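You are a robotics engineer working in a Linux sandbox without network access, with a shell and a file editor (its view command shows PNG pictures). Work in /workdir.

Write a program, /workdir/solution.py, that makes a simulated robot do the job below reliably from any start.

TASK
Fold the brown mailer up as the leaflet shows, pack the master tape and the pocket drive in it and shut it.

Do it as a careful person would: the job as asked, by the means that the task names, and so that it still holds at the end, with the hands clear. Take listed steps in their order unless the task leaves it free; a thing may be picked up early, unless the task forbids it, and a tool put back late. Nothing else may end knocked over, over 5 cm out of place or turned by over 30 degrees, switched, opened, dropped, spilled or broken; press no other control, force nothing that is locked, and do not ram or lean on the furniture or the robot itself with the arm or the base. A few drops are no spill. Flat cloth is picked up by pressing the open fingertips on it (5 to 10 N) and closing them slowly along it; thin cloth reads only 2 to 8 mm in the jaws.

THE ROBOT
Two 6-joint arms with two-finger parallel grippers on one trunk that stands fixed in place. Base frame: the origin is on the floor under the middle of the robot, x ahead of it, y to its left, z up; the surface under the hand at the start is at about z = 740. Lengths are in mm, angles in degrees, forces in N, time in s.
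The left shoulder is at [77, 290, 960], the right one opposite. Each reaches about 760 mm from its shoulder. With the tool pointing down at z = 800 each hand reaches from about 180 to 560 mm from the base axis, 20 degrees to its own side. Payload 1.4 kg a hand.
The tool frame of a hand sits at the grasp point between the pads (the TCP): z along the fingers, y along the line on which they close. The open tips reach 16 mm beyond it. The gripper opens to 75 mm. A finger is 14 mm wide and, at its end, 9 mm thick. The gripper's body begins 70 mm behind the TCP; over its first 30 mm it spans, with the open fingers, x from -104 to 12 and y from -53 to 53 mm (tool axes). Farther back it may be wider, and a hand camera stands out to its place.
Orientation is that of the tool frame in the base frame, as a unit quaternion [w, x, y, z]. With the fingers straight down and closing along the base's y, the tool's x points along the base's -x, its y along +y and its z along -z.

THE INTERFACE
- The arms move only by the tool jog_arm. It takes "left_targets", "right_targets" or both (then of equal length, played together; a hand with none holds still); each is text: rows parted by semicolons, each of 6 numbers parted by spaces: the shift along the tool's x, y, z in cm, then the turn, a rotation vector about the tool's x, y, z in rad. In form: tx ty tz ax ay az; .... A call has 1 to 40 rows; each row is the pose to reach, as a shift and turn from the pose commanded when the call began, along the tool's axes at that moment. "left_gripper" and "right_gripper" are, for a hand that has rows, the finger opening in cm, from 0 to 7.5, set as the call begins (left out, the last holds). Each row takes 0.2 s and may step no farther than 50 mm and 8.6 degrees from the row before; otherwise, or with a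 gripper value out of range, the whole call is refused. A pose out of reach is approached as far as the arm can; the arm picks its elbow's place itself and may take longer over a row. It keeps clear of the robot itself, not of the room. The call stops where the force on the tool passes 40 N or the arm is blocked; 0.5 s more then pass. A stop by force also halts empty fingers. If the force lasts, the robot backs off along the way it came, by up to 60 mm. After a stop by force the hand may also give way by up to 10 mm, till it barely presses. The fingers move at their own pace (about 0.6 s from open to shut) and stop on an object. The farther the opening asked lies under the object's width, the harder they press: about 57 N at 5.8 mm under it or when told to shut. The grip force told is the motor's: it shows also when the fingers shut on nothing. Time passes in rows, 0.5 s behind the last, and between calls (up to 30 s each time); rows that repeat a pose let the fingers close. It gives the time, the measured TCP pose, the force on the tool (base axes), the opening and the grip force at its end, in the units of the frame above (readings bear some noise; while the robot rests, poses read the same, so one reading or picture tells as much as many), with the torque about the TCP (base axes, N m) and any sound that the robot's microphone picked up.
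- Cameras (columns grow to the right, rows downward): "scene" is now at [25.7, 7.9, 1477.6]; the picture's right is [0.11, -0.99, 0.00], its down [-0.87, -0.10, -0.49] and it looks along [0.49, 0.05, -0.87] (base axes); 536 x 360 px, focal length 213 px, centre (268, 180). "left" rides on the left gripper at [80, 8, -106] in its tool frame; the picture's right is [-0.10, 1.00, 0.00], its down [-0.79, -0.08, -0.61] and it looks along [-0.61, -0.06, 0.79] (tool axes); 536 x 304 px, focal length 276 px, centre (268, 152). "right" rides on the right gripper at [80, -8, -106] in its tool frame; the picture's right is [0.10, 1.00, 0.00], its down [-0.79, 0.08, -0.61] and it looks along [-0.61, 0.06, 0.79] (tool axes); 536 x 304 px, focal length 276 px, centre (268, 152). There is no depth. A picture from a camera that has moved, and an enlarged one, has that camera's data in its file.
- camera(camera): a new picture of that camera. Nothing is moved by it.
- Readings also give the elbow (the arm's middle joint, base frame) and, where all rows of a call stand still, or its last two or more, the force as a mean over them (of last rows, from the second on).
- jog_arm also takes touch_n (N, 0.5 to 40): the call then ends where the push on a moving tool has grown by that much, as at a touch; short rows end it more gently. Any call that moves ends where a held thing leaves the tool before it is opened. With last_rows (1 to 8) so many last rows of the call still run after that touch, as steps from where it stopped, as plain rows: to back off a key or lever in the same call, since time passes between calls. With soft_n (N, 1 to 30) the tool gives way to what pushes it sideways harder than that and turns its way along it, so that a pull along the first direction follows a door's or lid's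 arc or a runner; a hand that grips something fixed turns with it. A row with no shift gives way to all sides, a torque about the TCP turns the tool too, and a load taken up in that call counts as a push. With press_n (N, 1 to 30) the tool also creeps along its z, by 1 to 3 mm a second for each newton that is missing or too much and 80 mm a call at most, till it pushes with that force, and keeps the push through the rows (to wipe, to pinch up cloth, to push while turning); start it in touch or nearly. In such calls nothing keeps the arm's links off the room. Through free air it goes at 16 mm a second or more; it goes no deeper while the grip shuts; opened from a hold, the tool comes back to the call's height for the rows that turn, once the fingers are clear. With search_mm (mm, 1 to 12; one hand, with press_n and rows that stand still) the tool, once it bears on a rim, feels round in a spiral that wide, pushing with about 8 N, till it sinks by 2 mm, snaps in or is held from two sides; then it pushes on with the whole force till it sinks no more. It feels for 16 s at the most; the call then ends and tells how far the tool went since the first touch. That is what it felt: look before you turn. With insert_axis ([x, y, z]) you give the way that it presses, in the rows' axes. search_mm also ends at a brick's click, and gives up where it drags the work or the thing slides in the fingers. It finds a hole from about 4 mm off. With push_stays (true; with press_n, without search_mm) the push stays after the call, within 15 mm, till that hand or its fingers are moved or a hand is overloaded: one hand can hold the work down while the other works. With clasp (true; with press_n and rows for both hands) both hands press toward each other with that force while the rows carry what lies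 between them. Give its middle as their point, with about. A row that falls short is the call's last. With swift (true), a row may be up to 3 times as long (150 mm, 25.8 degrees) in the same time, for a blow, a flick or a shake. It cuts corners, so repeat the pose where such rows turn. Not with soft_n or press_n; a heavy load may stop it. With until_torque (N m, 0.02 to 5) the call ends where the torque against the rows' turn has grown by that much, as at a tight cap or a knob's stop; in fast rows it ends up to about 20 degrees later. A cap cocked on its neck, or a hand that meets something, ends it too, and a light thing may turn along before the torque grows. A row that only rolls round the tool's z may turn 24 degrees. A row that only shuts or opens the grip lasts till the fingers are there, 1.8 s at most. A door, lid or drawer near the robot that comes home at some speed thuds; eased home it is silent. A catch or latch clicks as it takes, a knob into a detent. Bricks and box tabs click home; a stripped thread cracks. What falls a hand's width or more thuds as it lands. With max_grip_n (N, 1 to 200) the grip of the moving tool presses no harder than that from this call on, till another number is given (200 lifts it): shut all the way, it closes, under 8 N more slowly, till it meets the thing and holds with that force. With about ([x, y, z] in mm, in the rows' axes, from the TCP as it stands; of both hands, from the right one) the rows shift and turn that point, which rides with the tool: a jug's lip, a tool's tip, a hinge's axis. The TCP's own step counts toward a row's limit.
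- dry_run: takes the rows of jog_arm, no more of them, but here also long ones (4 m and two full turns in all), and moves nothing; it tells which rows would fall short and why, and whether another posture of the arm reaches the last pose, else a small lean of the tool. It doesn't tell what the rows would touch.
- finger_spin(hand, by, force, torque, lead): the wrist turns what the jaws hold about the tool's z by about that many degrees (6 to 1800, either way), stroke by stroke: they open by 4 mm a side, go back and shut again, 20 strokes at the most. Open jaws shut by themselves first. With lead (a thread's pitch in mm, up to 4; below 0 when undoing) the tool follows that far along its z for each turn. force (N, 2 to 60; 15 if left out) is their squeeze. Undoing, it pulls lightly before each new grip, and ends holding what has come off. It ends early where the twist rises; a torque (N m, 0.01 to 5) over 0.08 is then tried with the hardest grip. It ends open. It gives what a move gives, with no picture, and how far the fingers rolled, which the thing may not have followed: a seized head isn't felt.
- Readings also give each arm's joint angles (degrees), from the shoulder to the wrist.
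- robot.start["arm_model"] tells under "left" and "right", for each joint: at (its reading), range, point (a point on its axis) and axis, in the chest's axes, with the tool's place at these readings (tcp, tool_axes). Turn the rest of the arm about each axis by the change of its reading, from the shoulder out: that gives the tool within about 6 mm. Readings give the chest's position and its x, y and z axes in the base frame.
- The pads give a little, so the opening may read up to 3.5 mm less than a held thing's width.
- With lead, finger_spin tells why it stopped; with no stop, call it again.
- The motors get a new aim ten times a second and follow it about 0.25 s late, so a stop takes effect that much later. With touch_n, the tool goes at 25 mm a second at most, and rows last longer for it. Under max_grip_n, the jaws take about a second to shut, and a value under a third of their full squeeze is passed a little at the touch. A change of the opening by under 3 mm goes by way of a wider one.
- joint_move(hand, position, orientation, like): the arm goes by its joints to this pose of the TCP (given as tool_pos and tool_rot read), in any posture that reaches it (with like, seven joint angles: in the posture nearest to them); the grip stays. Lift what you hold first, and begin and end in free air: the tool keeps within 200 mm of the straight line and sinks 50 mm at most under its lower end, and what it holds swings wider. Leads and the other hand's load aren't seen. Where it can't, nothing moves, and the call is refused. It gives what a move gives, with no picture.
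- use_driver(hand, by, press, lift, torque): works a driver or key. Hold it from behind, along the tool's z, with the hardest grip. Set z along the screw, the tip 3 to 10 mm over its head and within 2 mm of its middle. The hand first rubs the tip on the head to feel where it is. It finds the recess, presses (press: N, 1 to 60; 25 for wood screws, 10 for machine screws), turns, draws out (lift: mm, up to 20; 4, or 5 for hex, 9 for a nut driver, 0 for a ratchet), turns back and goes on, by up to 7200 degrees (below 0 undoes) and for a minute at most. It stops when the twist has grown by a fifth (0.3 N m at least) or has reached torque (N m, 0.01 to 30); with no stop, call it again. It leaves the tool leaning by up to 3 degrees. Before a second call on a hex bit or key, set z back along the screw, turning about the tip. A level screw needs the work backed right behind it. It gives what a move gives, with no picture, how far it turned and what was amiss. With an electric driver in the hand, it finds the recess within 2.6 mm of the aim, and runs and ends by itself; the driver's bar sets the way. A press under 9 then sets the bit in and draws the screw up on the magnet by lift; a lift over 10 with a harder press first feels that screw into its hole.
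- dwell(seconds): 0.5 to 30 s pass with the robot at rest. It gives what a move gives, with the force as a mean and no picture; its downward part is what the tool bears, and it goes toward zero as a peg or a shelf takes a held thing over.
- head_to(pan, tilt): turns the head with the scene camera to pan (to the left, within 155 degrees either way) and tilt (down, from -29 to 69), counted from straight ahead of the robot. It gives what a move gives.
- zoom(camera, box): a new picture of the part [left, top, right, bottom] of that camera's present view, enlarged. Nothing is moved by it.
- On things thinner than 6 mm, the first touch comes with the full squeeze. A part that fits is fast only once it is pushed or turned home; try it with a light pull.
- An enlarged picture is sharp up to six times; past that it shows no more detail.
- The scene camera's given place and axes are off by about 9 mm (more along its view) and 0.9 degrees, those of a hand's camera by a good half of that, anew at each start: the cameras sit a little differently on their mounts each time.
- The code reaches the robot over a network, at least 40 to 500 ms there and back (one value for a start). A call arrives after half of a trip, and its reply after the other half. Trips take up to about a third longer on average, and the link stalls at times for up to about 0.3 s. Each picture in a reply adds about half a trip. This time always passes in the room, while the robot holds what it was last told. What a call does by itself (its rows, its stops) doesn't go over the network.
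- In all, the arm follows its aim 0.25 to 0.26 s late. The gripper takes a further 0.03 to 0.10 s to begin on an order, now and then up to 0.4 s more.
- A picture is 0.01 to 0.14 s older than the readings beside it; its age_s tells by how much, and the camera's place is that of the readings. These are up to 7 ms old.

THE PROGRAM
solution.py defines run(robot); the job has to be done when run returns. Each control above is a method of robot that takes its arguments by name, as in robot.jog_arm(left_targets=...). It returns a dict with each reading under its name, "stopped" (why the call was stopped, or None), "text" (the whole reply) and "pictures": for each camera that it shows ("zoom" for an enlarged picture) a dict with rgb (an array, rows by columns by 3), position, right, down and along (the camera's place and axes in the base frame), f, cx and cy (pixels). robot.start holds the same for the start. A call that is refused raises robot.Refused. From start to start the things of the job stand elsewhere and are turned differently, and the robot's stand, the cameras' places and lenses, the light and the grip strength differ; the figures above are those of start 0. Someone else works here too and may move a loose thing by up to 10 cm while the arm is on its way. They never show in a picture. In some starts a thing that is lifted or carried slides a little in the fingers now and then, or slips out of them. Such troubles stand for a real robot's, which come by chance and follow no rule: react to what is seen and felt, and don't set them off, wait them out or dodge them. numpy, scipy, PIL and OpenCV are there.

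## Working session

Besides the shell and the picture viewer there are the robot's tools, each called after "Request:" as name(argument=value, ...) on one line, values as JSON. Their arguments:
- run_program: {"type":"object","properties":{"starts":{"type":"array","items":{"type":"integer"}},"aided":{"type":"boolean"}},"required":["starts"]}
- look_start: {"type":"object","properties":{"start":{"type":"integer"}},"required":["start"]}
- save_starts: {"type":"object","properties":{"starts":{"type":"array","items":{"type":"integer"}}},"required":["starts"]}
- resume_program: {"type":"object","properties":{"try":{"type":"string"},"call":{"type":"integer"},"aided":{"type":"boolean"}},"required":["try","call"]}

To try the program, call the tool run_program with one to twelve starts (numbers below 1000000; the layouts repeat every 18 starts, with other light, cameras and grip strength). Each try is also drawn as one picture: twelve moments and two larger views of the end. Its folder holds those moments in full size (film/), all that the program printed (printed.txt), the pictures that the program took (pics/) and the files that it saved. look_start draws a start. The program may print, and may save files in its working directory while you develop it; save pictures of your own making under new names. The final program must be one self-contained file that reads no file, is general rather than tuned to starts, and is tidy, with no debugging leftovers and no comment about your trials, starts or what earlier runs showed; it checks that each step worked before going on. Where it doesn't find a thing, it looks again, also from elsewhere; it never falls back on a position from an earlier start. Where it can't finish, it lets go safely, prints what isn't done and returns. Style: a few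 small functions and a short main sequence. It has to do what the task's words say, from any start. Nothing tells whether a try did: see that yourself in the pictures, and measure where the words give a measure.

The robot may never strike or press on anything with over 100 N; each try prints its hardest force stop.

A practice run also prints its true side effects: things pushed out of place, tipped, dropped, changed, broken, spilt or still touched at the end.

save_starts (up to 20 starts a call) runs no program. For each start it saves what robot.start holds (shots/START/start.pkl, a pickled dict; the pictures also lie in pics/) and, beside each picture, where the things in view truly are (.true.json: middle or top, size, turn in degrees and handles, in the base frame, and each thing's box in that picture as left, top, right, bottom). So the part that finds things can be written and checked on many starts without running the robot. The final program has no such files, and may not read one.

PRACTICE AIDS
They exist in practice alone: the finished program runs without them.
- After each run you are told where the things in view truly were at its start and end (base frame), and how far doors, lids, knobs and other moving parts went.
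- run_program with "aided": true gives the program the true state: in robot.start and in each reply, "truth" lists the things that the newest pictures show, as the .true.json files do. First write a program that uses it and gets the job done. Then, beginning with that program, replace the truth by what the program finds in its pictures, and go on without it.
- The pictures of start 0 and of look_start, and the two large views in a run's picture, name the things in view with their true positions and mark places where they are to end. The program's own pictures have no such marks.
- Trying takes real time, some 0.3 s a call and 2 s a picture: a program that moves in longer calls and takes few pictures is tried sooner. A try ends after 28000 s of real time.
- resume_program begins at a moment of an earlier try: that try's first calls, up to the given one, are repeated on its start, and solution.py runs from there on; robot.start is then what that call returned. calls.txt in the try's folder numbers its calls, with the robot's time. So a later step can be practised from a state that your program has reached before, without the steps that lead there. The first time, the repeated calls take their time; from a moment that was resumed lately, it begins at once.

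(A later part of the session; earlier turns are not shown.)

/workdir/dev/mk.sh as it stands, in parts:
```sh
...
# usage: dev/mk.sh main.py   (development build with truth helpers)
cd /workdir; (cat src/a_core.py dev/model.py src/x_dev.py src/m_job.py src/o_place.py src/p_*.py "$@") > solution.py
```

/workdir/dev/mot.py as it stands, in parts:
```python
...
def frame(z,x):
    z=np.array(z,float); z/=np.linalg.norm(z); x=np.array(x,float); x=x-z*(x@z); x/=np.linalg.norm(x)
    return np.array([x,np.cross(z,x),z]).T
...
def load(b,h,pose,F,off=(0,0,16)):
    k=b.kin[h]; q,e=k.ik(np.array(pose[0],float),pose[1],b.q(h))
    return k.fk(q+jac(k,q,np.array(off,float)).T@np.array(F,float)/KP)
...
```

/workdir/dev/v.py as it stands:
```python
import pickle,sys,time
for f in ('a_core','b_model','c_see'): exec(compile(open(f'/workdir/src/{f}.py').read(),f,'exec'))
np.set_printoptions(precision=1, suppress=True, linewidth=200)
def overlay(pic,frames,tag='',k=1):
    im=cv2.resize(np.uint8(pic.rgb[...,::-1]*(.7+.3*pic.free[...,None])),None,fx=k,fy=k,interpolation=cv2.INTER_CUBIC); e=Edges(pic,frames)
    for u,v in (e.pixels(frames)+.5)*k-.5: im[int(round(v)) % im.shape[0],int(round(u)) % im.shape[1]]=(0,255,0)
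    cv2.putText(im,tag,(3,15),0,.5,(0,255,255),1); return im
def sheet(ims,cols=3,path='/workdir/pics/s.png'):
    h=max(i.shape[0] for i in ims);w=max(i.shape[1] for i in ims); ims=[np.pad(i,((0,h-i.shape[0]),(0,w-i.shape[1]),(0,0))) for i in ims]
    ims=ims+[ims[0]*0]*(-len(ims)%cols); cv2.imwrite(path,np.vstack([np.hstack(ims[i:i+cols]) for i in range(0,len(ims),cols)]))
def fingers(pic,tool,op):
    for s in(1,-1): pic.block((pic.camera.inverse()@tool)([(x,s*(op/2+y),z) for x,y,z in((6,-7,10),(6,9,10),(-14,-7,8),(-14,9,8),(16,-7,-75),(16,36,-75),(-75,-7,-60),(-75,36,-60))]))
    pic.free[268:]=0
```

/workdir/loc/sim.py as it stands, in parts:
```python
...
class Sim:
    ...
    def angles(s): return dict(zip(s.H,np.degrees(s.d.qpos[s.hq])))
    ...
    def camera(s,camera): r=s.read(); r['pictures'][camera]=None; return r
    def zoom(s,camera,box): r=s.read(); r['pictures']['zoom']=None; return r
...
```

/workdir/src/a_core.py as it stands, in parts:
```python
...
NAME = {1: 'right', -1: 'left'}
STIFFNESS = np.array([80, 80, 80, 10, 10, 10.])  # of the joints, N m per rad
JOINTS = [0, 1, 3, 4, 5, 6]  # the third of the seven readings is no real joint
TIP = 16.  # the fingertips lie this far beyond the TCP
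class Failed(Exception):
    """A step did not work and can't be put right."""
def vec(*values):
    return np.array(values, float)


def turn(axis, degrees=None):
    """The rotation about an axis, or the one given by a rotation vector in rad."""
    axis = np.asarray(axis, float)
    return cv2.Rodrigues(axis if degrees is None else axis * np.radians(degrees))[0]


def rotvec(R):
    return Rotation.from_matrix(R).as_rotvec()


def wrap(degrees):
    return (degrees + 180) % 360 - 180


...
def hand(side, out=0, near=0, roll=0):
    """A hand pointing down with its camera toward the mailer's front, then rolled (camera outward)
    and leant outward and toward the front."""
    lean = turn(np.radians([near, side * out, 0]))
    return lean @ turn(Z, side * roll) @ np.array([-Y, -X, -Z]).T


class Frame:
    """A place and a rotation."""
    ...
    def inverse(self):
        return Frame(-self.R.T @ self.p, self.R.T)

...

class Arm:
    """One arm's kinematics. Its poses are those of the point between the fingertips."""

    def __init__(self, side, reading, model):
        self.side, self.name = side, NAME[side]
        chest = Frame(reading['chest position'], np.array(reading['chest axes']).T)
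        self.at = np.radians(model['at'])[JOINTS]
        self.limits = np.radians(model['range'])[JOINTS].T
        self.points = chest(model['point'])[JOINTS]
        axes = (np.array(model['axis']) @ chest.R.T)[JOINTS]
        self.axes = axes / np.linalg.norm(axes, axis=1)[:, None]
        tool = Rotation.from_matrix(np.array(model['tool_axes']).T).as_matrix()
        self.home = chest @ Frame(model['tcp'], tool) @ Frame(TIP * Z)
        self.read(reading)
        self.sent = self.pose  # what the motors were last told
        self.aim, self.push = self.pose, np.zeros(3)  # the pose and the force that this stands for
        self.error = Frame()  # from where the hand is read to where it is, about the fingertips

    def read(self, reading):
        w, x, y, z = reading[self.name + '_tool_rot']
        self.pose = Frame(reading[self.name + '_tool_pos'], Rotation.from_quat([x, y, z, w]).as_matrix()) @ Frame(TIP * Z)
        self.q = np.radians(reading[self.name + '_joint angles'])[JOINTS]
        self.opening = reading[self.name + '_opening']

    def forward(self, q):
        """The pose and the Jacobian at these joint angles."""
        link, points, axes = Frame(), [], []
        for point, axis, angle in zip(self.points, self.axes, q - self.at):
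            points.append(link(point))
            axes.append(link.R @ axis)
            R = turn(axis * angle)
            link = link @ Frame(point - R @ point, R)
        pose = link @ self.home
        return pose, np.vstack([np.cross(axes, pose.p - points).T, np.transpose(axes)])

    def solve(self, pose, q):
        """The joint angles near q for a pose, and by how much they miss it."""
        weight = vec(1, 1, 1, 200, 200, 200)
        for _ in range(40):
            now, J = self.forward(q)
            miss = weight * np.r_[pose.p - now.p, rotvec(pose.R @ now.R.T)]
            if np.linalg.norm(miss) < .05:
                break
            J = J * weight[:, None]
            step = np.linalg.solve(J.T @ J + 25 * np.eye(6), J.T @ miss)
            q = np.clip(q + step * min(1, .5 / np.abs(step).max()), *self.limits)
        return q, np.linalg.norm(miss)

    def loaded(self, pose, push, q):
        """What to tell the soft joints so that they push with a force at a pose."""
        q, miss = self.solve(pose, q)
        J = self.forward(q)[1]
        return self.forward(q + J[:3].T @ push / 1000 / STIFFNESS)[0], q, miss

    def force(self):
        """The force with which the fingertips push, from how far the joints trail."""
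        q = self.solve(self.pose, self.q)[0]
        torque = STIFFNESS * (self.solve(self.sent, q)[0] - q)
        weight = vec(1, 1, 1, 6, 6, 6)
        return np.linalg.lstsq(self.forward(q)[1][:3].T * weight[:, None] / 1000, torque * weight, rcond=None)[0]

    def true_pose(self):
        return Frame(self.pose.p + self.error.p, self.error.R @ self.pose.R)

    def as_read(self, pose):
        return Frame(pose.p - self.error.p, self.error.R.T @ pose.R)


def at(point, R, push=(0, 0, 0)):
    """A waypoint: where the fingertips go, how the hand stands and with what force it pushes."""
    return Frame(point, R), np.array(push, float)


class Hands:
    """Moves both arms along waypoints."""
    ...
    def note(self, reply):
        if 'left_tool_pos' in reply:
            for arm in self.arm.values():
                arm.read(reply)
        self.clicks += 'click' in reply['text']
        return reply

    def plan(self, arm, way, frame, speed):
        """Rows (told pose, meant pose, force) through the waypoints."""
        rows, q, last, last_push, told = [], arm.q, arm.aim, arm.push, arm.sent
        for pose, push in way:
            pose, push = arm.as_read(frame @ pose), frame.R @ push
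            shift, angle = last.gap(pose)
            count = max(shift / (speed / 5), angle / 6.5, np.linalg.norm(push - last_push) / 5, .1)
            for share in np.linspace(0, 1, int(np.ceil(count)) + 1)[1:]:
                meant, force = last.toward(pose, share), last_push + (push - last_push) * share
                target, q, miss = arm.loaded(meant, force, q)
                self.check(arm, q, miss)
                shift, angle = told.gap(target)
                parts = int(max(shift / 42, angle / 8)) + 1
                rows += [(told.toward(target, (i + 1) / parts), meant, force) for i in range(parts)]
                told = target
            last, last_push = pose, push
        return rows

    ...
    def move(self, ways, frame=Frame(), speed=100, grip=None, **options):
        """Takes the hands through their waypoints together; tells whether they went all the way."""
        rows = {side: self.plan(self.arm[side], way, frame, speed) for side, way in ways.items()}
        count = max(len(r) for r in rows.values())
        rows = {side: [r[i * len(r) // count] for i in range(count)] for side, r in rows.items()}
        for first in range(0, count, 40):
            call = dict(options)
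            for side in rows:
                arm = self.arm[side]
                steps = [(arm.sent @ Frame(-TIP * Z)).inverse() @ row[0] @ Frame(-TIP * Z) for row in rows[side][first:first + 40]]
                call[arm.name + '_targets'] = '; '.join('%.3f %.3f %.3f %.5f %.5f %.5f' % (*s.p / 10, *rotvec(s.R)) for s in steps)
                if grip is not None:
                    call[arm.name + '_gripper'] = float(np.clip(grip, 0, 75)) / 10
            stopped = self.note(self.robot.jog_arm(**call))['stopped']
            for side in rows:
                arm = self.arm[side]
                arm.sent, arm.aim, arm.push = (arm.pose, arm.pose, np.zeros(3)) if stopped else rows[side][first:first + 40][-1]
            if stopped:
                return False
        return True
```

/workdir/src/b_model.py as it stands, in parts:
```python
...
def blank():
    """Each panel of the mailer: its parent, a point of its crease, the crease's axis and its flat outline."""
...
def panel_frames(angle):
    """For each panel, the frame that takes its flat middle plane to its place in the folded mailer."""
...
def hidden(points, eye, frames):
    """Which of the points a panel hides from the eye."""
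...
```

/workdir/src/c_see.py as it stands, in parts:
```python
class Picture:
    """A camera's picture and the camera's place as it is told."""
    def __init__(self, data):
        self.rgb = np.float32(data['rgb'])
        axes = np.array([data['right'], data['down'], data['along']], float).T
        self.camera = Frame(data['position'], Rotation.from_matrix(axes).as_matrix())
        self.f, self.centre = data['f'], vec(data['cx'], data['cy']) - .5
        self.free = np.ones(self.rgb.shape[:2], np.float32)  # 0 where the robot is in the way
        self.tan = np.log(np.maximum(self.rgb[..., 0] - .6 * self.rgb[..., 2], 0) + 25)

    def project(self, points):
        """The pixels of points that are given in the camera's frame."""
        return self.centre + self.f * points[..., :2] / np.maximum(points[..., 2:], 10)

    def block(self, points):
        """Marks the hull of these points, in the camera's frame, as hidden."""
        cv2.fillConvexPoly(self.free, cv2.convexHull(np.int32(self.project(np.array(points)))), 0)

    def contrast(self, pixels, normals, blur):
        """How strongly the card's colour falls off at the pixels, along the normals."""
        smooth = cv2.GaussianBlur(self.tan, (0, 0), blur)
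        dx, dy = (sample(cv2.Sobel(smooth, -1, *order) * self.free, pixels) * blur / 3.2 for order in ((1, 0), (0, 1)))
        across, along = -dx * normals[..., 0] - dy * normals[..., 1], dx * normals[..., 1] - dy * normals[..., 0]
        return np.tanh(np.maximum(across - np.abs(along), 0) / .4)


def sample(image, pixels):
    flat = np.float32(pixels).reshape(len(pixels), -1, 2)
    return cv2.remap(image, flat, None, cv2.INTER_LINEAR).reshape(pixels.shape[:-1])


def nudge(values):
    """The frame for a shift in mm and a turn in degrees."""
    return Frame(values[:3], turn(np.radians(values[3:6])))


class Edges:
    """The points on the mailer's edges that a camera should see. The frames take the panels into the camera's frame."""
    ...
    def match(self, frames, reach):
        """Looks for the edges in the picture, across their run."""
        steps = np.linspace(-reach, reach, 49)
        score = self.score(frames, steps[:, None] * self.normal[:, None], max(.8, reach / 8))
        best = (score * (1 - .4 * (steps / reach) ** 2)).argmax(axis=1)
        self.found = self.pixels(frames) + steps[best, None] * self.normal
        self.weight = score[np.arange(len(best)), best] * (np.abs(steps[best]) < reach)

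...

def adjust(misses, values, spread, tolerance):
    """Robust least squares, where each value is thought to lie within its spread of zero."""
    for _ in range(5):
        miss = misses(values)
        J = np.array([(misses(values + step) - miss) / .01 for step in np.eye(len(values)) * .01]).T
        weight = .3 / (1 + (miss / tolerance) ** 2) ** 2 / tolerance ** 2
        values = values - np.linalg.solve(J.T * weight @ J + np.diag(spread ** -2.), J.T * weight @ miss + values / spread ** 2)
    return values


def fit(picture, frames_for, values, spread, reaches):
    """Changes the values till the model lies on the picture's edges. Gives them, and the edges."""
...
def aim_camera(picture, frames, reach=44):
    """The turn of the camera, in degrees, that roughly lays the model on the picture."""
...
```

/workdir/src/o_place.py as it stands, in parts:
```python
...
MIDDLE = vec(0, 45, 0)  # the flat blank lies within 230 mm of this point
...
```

```bash
cd /workdir; python3 - <<'E'
import re
s=open('src/a_core.py').read()
a=s.index('class Arm:'); b=s.index('def at(point')
s=s[:a]+'''class Arm:
    """One arm's kinematics. Its poses are those of the point between the fingertips."""

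    def __init__(self, side, reading, model):
        self.side, self.name = side, NAME[side]
        chest = Frame(reading['chest position'], np.array(reading['chest axes']).T)
        self.at = np.radians(model['at'])[JOINTS]
        self.limits = np.radians(model['range'])[JOINTS].T
        self.points = chest(model['point'])[JOINTS]
        axes = (np.array(model['axis']) @ chest.R.T)[JOINTS]
        self.axes = axes / np.linalg.norm(axes, axis=1)[:, None]
        tool = Rotation.from_matrix(np.array(model['tool_axes']).T).as_matrix()
        self.home = chest @ Frame(model['tcp'], tool) @ Frame(TIP * Z)
        self.offset = np.zeros(6)  # from the joints' readings to their true angles
        self.mount = Frame()  # from where the hand's camera is told to sit to where it does
        self.read(reading)
        self.settle()

    def read(self, reading):
        w, x, y, z = reading[self.name + '_tool_rot']
        self.pose = Frame(reading[self.name + '_tool_pos'], Rotation.from_quat([x, y, z, w]).as_matrix()) @ Frame(TIP * Z)
        self.q = self.solve(self.pose, np.radians(reading[self.name + '_joint angles'])[JOINTS])[0]
        self.opening = reading[self.name + '_opening']

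    def settle(self):
        """Takes the present pose as what the motors were last told."""
        self.sent = self.pose
        self.aim, self.push = self.true_pose(), np.zeros(3)

    def links(self, q):
        """The pose at these joint angles, and a point and the axis of each joint."""
        link, points, axes = Frame(), [], []
        for point, axis, angle in zip(self.points, self.axes, q - self.at):
            points.append(link(point))
            axes.append(link.R @ axis)
            R = turn(axis * angle)
            link = link @ Frame(point - R @ point, R)
        return link @ self.home, np.array(points), np.array(axes)

    def forward(self, q):
        """The pose and the Jacobian at these joint angles."""
        pose, points, axes = self.links(q)
        return pose, np.vstack([np.cross(axes, pose.p - points).T, axes.T])

    def solve(self, pose, q):
        """The joint angles near q for a pose, and by how much they miss it."""
        weight = vec(1, 1, 1, 200, 200, 200)
        for _ in range(40):
            now, J = self.forward(q)
            miss = weight * np.r_[pose.p - now.p, rotvec(pose.R @ now.R.T)]
            if np.linalg.norm(miss) < .05:
                break
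            J = J * weight[:, None]
            step = np.linalg.solve(J.T @ J + 25 * np.eye(6), J.T @ miss)
            q = np.clip(q + step * min(1, .5 / np.abs(step).max()), *self.limits)
        return q, np.linalg.norm(miss)

    def loaded(self, pose, push, q):
        """What to tell the soft joints so that they push with a force at a true pose."""
        q, miss = self.solve(pose, q)
        trail = self.forward(q)[1][:3].T @ push / 1000 / STIFFNESS
        return self.links(q - self.offset + (1 + FLEX) * trail)[0], q, miss

    def trail(self):
        return self.solve(self.sent, self.q)[0] - self.q

    def force(self):
        """The force with which the fingertips push, from how far the joints trail."""
        weight = vec(1, 1, 1, 6, 6, 6)
        lever = self.forward(self.q)[1][:3].T * weight[:, None] / 1000
        return np.linalg.lstsq(lever, STIFFNESS * self.trail() * weight, rcond=None)[0]

    def true_pose(self):
        return self.links(self.q + self.offset - FLEX * self.trail())[0]

    def fingers(self):
        """Points whose hulls cover the fingers and the palm."""
        pose = self.true_pose()
        corners = (7, -6, 8), (7, 8, 8), (-12, -6, 6), (-12, 8, 6), (16, -6, -75), (16, 32, -75), (-70, -6, -60), (-70, 32, -60)
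        return [pose([(x, side * (self.opening / 2 + y), z) for x, y, z in corners]) for side in NAME] \\
            + [pose((-45, 0, -88) + CUBE * (60, 75, 12))]

    def parts(self):
        """Points whose hulls cover the whole arm."""
        pose, joints, _ = self.links(self.q + self.offset)
        rods = [(joints[1], joints[2], 48), (joints[2], joints[3], 40), (joints[3], joints[4], 48),
                (joints[4], pose((-44, 0, -120)), 36), (pose((0, 0, -135)), pose((85, 0, -128)), 18)]
        return self.fingers() + [np.r_[a + CUBE * radius, b + CUBE * radius] for a, b, radius in rods]


'''+s[b:]
s=s.replace("JOINTS = [","FLEX = .055  # a loaded link gives way by this share of its joint's trail, and the readings don't show it\nCUBE = np.mgrid[-1:2:2, -1:2:2, -1:2:2].reshape(3, -1).T\nJOINTS = [")
s=s.replace("pose, push = arm.as_read(frame @ pose), frame.R @ push","pose, push = frame @ pose, frame.R @ push")
s=s.replace("""                arm.sent, arm.aim, arm.push = (arm.pose, arm.pose, np.zeros(3)) if stopped else rows[side][first:first + 40][-1]
""","""                arm.sent, arm.aim, arm.push = rows[side][first:first + 40][-1]
                if stopped:
                    arm.settle()
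""")
open('src/a_core.py','w').write(s)
s=open('src/c_see.py').read()
s=s.replace("""        self.tan = np.log(""","""        self.slopes = {}
        self.tan = np.log(""")
s=s.replace('''    def block(self, points):
        """Marks the hull of these points, in the camera's frame, as hidden."""
        cv2.fillConvexPoly(self.free, cv2.convexHull(np.int32(self.project(np.array(points)))), 0)
''','''    def block(self, hulls):
        """Marks what lies behind these parts of the robot as hidden."""
        for points in map(self.camera.inverse(), hulls):
            if points[:, 2].min() > 15:
                cv2.fillConvexPoly(self.free, cv2.convexHull(np.int32(self.project(points))), 0)

    def on_plane(self, pixels, height):
        """Where the rays through these pixels meet a level plane."""
        rays = np.insert((pixels - self.centre) / self.f, 2, 1, axis=-1) @ self.camera.R.T
        return self.camera.p + rays * (height - self.camera.p[2]) / rays[..., 2:]
''')
s=s.replace('''        smooth = cv2.GaussianBlur(self.tan, (0, 0), blur)
        dx, dy = (sample(cv2.Sobel(smooth, -1, *order) * self.free, pixels) * blur / 3.2 for order in ((1, 0), (0, 1)))
''','''        if blur not in self.slopes:
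            smooth = cv2.GaussianBlur(self.tan, (0, 0), blur)
            self.slopes[blur] = [cv2.Sobel(smooth, -1, *order) * self.free * blur / 3.2 for order in ((1, 0), (0, 1))]
        dx, dy = (sample(slope, pixels) for slope in self.slopes[blur])
''')
s+='''

def find_blank(picture, table):
    """The frame of the flat blank, from a search of the whole table."""
    grid = np.mgrid[50:800:4, -450:550:4].transpose(1, 2, 0)
    pixels = picture.project(picture.camera.inverse()(np.insert(grid, 2, table + 3, axis=2)))
    smooth = cv2.GaussianBlur(sample(picture.tan, pixels), (0, 0), 1.2)
    free = cv2.erode(sample(picture.free, pixels), np.ones((5, 5)))
    slope = np.array([cv2.Sobel(smooth, -1, *order) * free for order in ((0, 1), (1, 0))])
    slope /= np.linalg.norm(slope, axis=0) + .4
    best = (-np.inf,)
    for yaw in range(0, 360, 3):
        kernel = np.zeros((2, 141, 141), np.float32)
        rows, columns, _ = np.int32(EDGE_POINT @ turn(Z, yaw).T / 4 + 70.5).T
        for axis in (0, 1):
            np.add.at(kernel[axis], (rows, columns), -EDGE_NORMAL @ turn(Z, yaw)[axis])
        score = sum(cv2.filter2D(slope[axis], -1, kernel[axis], borderType=cv2.BORDER_CONSTANT) for axis in (0, 1))
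        best = max(best, (score.max(), *grid.reshape(-1, 2)[score.argmax()], yaw))
    return Frame((*best[1:3], table), turn(Z, best[3]))


def find_fingertips(pictures, guesses):
    """The pixels of the fingertips: the top of what is dark in all the pictures, near each guess."""
    bright = np.max([p.rgb.sum(axis=2) / np.median(p.rgb.sum(axis=2)) for p in pictures], axis=0)
    tips = []
    for u, v in np.int32(guesses) - 28:
        window = cv2.resize(bright[v:v + 56, u:u + 56], None, fx=4, fy=4)
        rows, columns = np.nonzero(window < np.percentile(window, (3, 70)).mean())
        tips.append((u + (columns[rows <= rows.min() + 6].mean() + .5) / 4 - .5, v + rows.min() / 4 - .5))
    return np.array(tips)
'''
open('src/c_see.py','w').write(s)
E
cat > src/m_job.py <<'E'


class Job:
    """The robot, and what it knows of the mailer."""

    def __init__(self, robot):
        self.robot = robot
        self.hands = Hands(robot)
        self.box = Frame((380, 0, 740), turn(Z, -90))
        self.angle = dict.fromkeys(list(PANELS)[1:], 0.)
        self.scene = None  # the latest whole picture of the scene camera
        self.scene_mount = Frame()  # from where that camera is told to sit to where it does
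        self.views = {side: [] for side in NAME}  # the hands' views of the flat blank

    def go(self, side, *way, **options):
        return self.hands.move({side: way}, self.box, **options)

    def both(self, ways, **options):
        return self.hands.move(ways, self.box, **options)

    def now(self, side):
        return self.box.inverse() @ self.hands.arm[side].true_pose()

    def scene_picture(self, around=None):
        """A picture of the whole scene, or one enlarged to show these points."""
        if around is None:
            picture = self.scene = Picture(self.hands.note(self.robot.camera(camera='scene'))['pictures']['scene'])
        else:
            pixels, size = self.scene.project(self.scene.camera.inverse()(around)), vec(536, 360)
            half = size * np.clip(((pixels.max(axis=0) - pixels.min(axis=0) + 24) / size).max(), 1 / 6, 1) / 2
            middle = np.clip((pixels.max(axis=0) + pixels.min(axis=0)) / 2, half, size - half)
            reply = self.robot.zoom(camera='scene', box=np.r_[middle - half, middle + half].tolist())
            picture = Picture(self.hands.note(reply)['pictures']['zoom'])
        picture.camera = picture.camera @ self.scene_mount
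        for arm in self.hands.arm.values():
            picture.block(arm.parts())
        return picture

    def hand_picture(self, side):
        arm = self.hands.arm[side]
        picture = Picture(self.hands.note(self.robot.camera(camera=arm.name))['pictures'][arm.name])
        picture.camera = arm.true_pose() @ arm.pose.inverse() @ picture.camera @ arm.mount
        picture.block(arm.fingers() + self.hands.arm[-side].parts())
        return picture

    def panels(self, box=None, angle=None):
        return [(box or self.box) @ frame for frame in panel_frames(angle or self.angle).values()]

    def close_up(self):
        frames = self.panels()
        return self.scene_picture(np.array([frames[i](point) for i, point in zip(EDGE_PANEL[::4], EDGE_POINT[::4])]))


def shifted(box, values):
    """The mailer's frame after a slide and a turn on the table."""
    return box @ Frame((values[0], values[1], 0), turn(Z, values[2]))


def look_for_blank(job):
    """Finds the flat blank anywhere on the table, and gives the close-up of it."""
    job.box = find_blank(job.scene_picture(), job.box.p[2])
    picture = job.close_up()
    values, edges = fit(picture, lambda v: picture.seen(job.panels(shifted(job.box, v))), np.zeros(3), vec(20, 20, 5), (14, 8, 4, 2))
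    job.box = shifted(job.box, values)
    if (edges.weight > .25).mean() < .4:
        raise Failed('the flat mailer is not to be seen')
    return picture


VIEWS = [((40, -20, 130), 15, 0, 0), ((20, 0, 80), 35, 0, 0), ((40, -20, 90), 25, 0, 75), ((70, -60, 90), 0, 25, 30), ((90, -70, 80), 0, -12, -15)]


def view_blank(job, side):
    """Notes where a hand's camera truly is, by its picture of the flat blank."""
    arm, picture = job.hands.arm[side], job.hand_picture(side)
    frames = picture.seen(job.panels())
    try:
        values = vec(0, 0, 0, *aim_camera(picture, frames))
        values, edges = fit(picture, lambda v: [nudge(v) @ f for f in frames], values, vec(15, 15, 15, 5, 5, 5), (20, 14, 10, 6, 3, 2))
    except Failed:
        return
    told = arm.true_pose().inverse() @ picture.camera @ arm.mount.inverse()
    found = (edges.weight > .25)
    say('view', side, len(found), found.mean().round(2), values)
    if found.sum() > 70 and found.mean() > .55:
        job.views[side].append((picture, arm.q - FLEX * arm.trail(), told, job.box.inverse() @ picture.camera @ nudge(values).inverse()))


def calibrate(job):
    """Finds the errors of both arms' joints and of all three cameras' mounts from the views of the blank."""
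    apex = vec(4.7, 39.9, 0) * [(1, 1, 1), (1, -1, 1)]
    tips = {}
    for side, views in job.views.items():
        if len(views) < 3:
            raise Failed('the %s hand does not see the mailer' % NAME[side])
        picture, _, told, _ = views[0]
        tips[side] = find_fingertips([view[0] for view in views], picture.project(told.inverse()(apex)))

    def misses(values):
        box, rows = shifted(Frame(values[3] * Z) @ job.box, values), []
        for side, (offset, mount) in zip(NAME, values[4:].reshape(2, 2, 6)):
            for picture, q, told, seen in job.views[side]:
                hand_by_eye = box @ seen @ (told @ nudge(mount)).inverse()
                gap = job.hands.arm[side].links(q + np.radians(offset))[0].inverse() @ hand_by_eye
                rows += [gap.p, 3 * np.degrees(rotvec(gap.R))]
            rows += list(2 * (picture.project((told @ nudge(mount)).inverse()(apex)) - tips[side]))
        return np.concatenate(rows)

    values, spread = np.zeros(28), np.r_[15, 15, 2, 3, [1.5, 2.5, 2.5, 3, 2, 2, 4, 4, 4, .4, .4, .4] * 2]
    for tolerance in (30, 8, 3):
        values = adjust(misses, values, spread, tolerance, 1 / tolerance)
    say('calibrated', values, 'rms', np.sqrt(np.mean(misses(values) ** 2)).round(2))
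    for side, (offset, mount) in zip(NAME, values[4:].reshape(2, 2, 6)):
        arm = job.hands.arm[side]
        arm.offset, arm.mount = np.radians(offset), nudge(mount)
        arm.aim = arm.links(arm.solve(arm.sent, arm.q)[0] + arm.offset)[0]
    return shifted(Frame(values[3] * Z) @ job.box, values)


def learn_errors(job):
    """Shows the flat blank to both hands' cameras, and sets the arms and the scene camera right by it."""
    before = job.box
    stand = Frame(np.clip(job.box(MIDDLE), (320, -60, 0), (400, 110, 2000)), turn(Z, -90))
    job.views = {side: [] for side in NAME}
    for side in NAME:
        for point, *stance in VIEWS:
            job.hands.move({side: [at(vec(*point) * (side, 1, 1), hand(side, *stance))] * 3}, stand, speed=200, grip=75)
            view_blank(job, side)
        make_way(job, side)
    picture = look_for_blank(job)
    if before.gap(job.box)[0] > 3:
        return False
    frames, true_box = picture.seen(job.panels()), calibrate(job)
    edges = Edges(picture, frames)
    edges.match(frames, 2)
    job.box = true_box
    frames = picture.seen(job.panels())
    values = np.zeros(6)
    for tolerance in (30, 5, 1):
        values = adjust(lambda v: edges.misses([nudge(v) @ f for f in frames]), values, vec(7, 7, 10, .7, .7, .7), tolerance)
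    job.scene_mount = job.scene_mount @ nudge(values).inverse()
    say('scene', values)
    return True


def make_way(job, *sides):
    """Takes hands out of the scene camera's sight of the table."""
    job.hands.move({side: [at((side * 270, -70, 190), hand(side, out=20, roll=30))] for side in sides},
                   Frame((380, 0, job.box.p[2]), turn(Z, -90)), speed=220)
E
python3 - <<'E'
s=open('/workdir/src/c_see.py').read()
s=s.replace('''    def block(self''','''    def seen(self, frames):
        return [self.camera.inverse() @ frame for frame in frames]

    def block(self''')
s=s.replace("def adjust(misses, values, spread, tolerance):","def adjust(misses, values, spread, tolerance, trust=None):")
s=s.replace("weight = .3 / (1 + (miss / tolerance) ** 2) ** 2 / tolerance ** 2","weight = .3 / (1 + (miss / tolerance) ** 2) ** 2 / (trust or tolerance) ** 2")
open('/workdir/src/c_see.py','w').write(s)
s=open('/workdir/src/m_job.py').read()
s=s.replace("tolerance, 1 / tolerance)","tolerance, .6)")
open('/workdir/src/m_job.py','w').write(s)
E
cat > dev/v4.py <<'E'
exec(open('/workdir/dev/v.py').read()); import json
T=json.load(open('/workdir/dev/true_poses.json')); ims=[]
for i in range(18):
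    st=pickle.load(open(f'/workdir/shots/{i}/start.pkl','rb')); pic=Picture(st['pictures']['scene']); t=time.time()
    for s in NAME: pic.block(Arm(s,st,st['arm_model'][NAME[s]]).parts())
    b=find_blank(pic,740); print(i,b.p[:2]-T[i][:2],round(wrap(b.yaw-T[i][2])),round(time.time()-t,1))
    ims.append(overlay(pic,pic.seen([b@f for f in panel_frames({}).values()]),str(i)))
sheet(ims[:6])
E
python3 dev/v4.py
```

```text
0 [14.3 -1. ] 1 1.8
1 [ 5.7 -6.9] -1 1.6
2 [13.3  7.6] 2 1.6
3 [-12.7 -13.6] 3 1.6
4 [-13.6  22.4] 1 1.6
5 [7.6 0.2] -2 1.5
6 [-11.1  17.4] 0 1.5
7 [-2.1 14.8] -1 1.4
8 [6.  9.6] 0 1.5
9 [-11.4  23.3] -1 1.5
10 [19.8  2.2] -2 1.7
11 [-28.   -2.9] 1 1.5
12 [-0.1  7.8] -1 1.5
13 [-10.1  -9.1] 2 1.6
14 [-5.4  5.5] -1 1.4
15 [-5.4 -9. ] 1 1.5
16 [ 8.1 -1.7] -1 1.5
17 [ 1.1 -0.1] 2 1.4
```

View /workdir/pics/s.png

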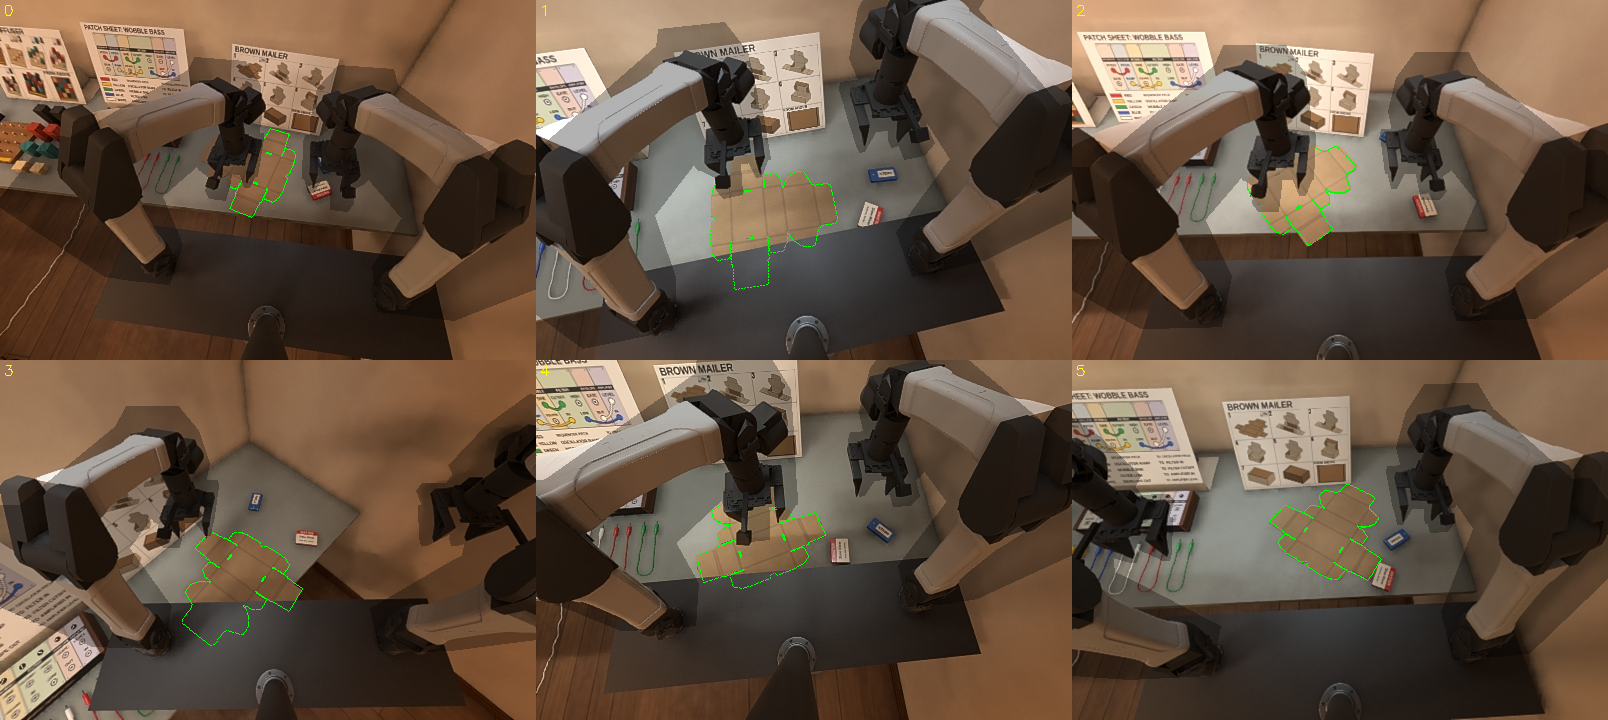

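```bash
cd /workdir; cat dev/t6.py; python3 - <<'E'
import json,pickle,glob
for i in range(18):
    st=pickle.load(open(f'/workdir/shots/{i}/start.pkl','rb'))
    T=json.load(open(f'/workdir/shots/{i}/pics/000_scene.true.json'))
    if isinstance(T,dict): T=T.get('things',T)
    if i in(3,15): print([ (t['name'],t.get('centre'),t.get('size'),t.get('yaw')) for t in T if 'mailer ' not in t['name']])
    print(i,st['left_tool_pos'],st['right_tool_pos'],st['left_tool_rot'],st['right_tool_rot'],st['head pan, tilt'])
E
python3 dev/t6.py
```

```text
import sys; sys.path.insert(0,'loc')
from sim import *
import json
out=[]
sc=.38
for i in range(18):
    c=json.load(open(f'shots/{i}/pics/000_scene.json')); im=cv2.imread(f'shots/{i}/pics/000_scene.png')
    xs=np.arange(900,-20,-1/sc); ys=np.arange(520,-520,-1/sc); YY,XX=np.meshgrid(ys,xs); P=np.stack([XX,YY,XX*0+740],-1)-np.array(c['position'])
    d=P@c['along']; u=c['cx']+c['f']*(P@c['right'])/d; v=c['cy']+c['f']*(P@c['down'])/d
    o=cv2.remap(im,u.astype('f'),v.astype('f'),cv2.INTER_CUBIC)
    B=rot((0,0,1),np.radians(-90))[:2,:2]
    for n in PAN:
        for Pl in PAN[n][4]:
            w=np.array(Pl)@B.T+[350,0]; cv2.polylines(o,[cv2.convexHull(np.c_[(520-w[:,1])*sc,(900-w[:,0])*sc].astype(np.int32))],True,(0,255,0),1)
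    cv2.putText(o,str(i),(3,15),0,.6,(0,255,255),2); out.append(o)
out+=[o*0]*2
cv2.imwrite('pics/s.png',np.vstack([np.hstack(out[i:i+5]) for i in range(0,20,5)]))
0 [304.4, 136.1, 956.9] [309.0, -124.4, 956.3] [0.0, 0.0, 1.0, -0.002] [-0.001, -0.001, 1.0, 0.003] [6.3, 60.7]
1 [323.4, 79.0, 957.2] [311.0, -242.5, 1014.0] [-0.001, 0.002, 1.0, -0.002] [0.0, 0.0, 1.0, 0.003] [-10.9, 63.3]
2 [309.4, 124.2, 990.7] [344.4, -191.7, 955.9] [-0.001, 0.001, 1.0, -0.002] [-0.003, 0.001, 1.0, 0.001] [-1.1, 58.3]
[('brown mailer', [311.0, 96.0, 742.0], [166.0, 103.0, 3.0], 54.0), ('master tape', [423.0, -137.0, 748.0], [80.0, 58.0, 17.0], -99.0), ('pocket drive', [607.0, 62.0, 748.0], [88.0, 46.0, 16.0], -12.0)]
3 [331.1, 216.0, 954.9] [277.9, -439.9, 1006.1] [0.002, 0.0, 1.0, 0.001] [0.001, 0.003, 1.0, -0.006] [0.5, 62.1]
4 [264.0, 64.2, 972.3] [326.1, -222.9, 951.7] [-0.004, 0.001, 1.0, 0.0] [0.002, 0.0, 1.0, 0.003] [-4.4, 70.0]
5 [281.8, 433.1, 982.0] [370.9, -227.7, 950.8] [0.0, 0.0, 1.0, 0.006] [-0.001, 0.001, 1.0, 0.002] [-3.1, 61.2]
6 [311.9, 117.2, 951.7] [316.8, -102.6, 972.6] [-0.002, 0.001, 1.0, -0.002] [-0.002, -0.002, 1.0, -0.003] [4.1, 61.4]
7 [260.5, 464.7, 982.0] [307.6, -127.0, 986.7] [0.0, -0.001, 1.0, 0.006] [-0.002, -0.001, 1.0, 0.002] [-1.4, 64.2]
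8 [268.9, 41.9, 996.3] [321.7, -323.4, 1006.4] [-0.002, 0.001, 1.0, 0.004] [0.001, -0.002, 1.0, 0.002] [-23.2, 64.7]
9 [279.0, 435.4, 981.2] [323.4, -227.2, 951.5] [-0.001, 0.0, 1.0, 0.005] [0.002, 0.001, 1.0, 0.003] [-22.9, 54.4]
10 [268.4, 450.9, 991.2] [313.0, -116.9, 976.9] [0.0, 0.001, 1.0, 0.008] [0.002, -0.001, 1.0, -0.001] [-11.8, 57.5]
11 [323.9, 86.6, 951.4] [339.1, -201.4, 976.5] [0.001, -0.001, 1.0, 0.001] [-0.002, 0.001, 1.0, 0.001] [-16.1, 63.0]
12 [327.8, 72.2, 951.1] [327.8, -219.4, 981.7] [0.003, 0.0, 1.0, -0.003] [-0.002, 0.001, 1.0, 0.001] [-10.0, 60.5]
13 [271.7, 8.2, 978.5] [322.2, -280.7, 1014.4] [-0.002, 0.001, 1.0, -0.003] [0.0, 0.001, 1.0, 0.003] [-23.0, 63.4]
14 [308.7, 125.9, 956.5] [317.5, -104.8, 956.7] [-0.001, 0.001, 1.0, -0.002] [0.003, 0.001, 1.0, 0.005] [1.7, 64.7]
[('brown mailer', [367.0, 123.0, 742.0], [166.0, 103.0, 3.0], -22.0), ('master tape', [579.0, -128.0, 748.0], [80.0, 58.0, 17.0], 136.0), ('pocket drive', [557.0, 59.0, 751.0], [88.0, 46.0, 16.0], -160.0)]
15 [346.4, 184.6, 951.4] [281.6, -434.0, 1010.7] [-0.008, 0.001, 1.0, 0.002] [0.002, 0.002, 1.0, -0.005] [20.3, 56.8]
16 [272.0, 25.2, 953.4] [291.2, -265.2, 1021.0] [0.002, 0.002, 1.0, -0.004] [-0.003, 0.001, 1.0, 0.002] [-5.9, 66.2]
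17 [355.8, 165.8, 951.7] [302.1, -144.7, 1014.1] [-0.005, 0.002, 1.0, -0.001] [0.004, -0.001, 1.0, 0.002] [-0.7, 60.6]
```

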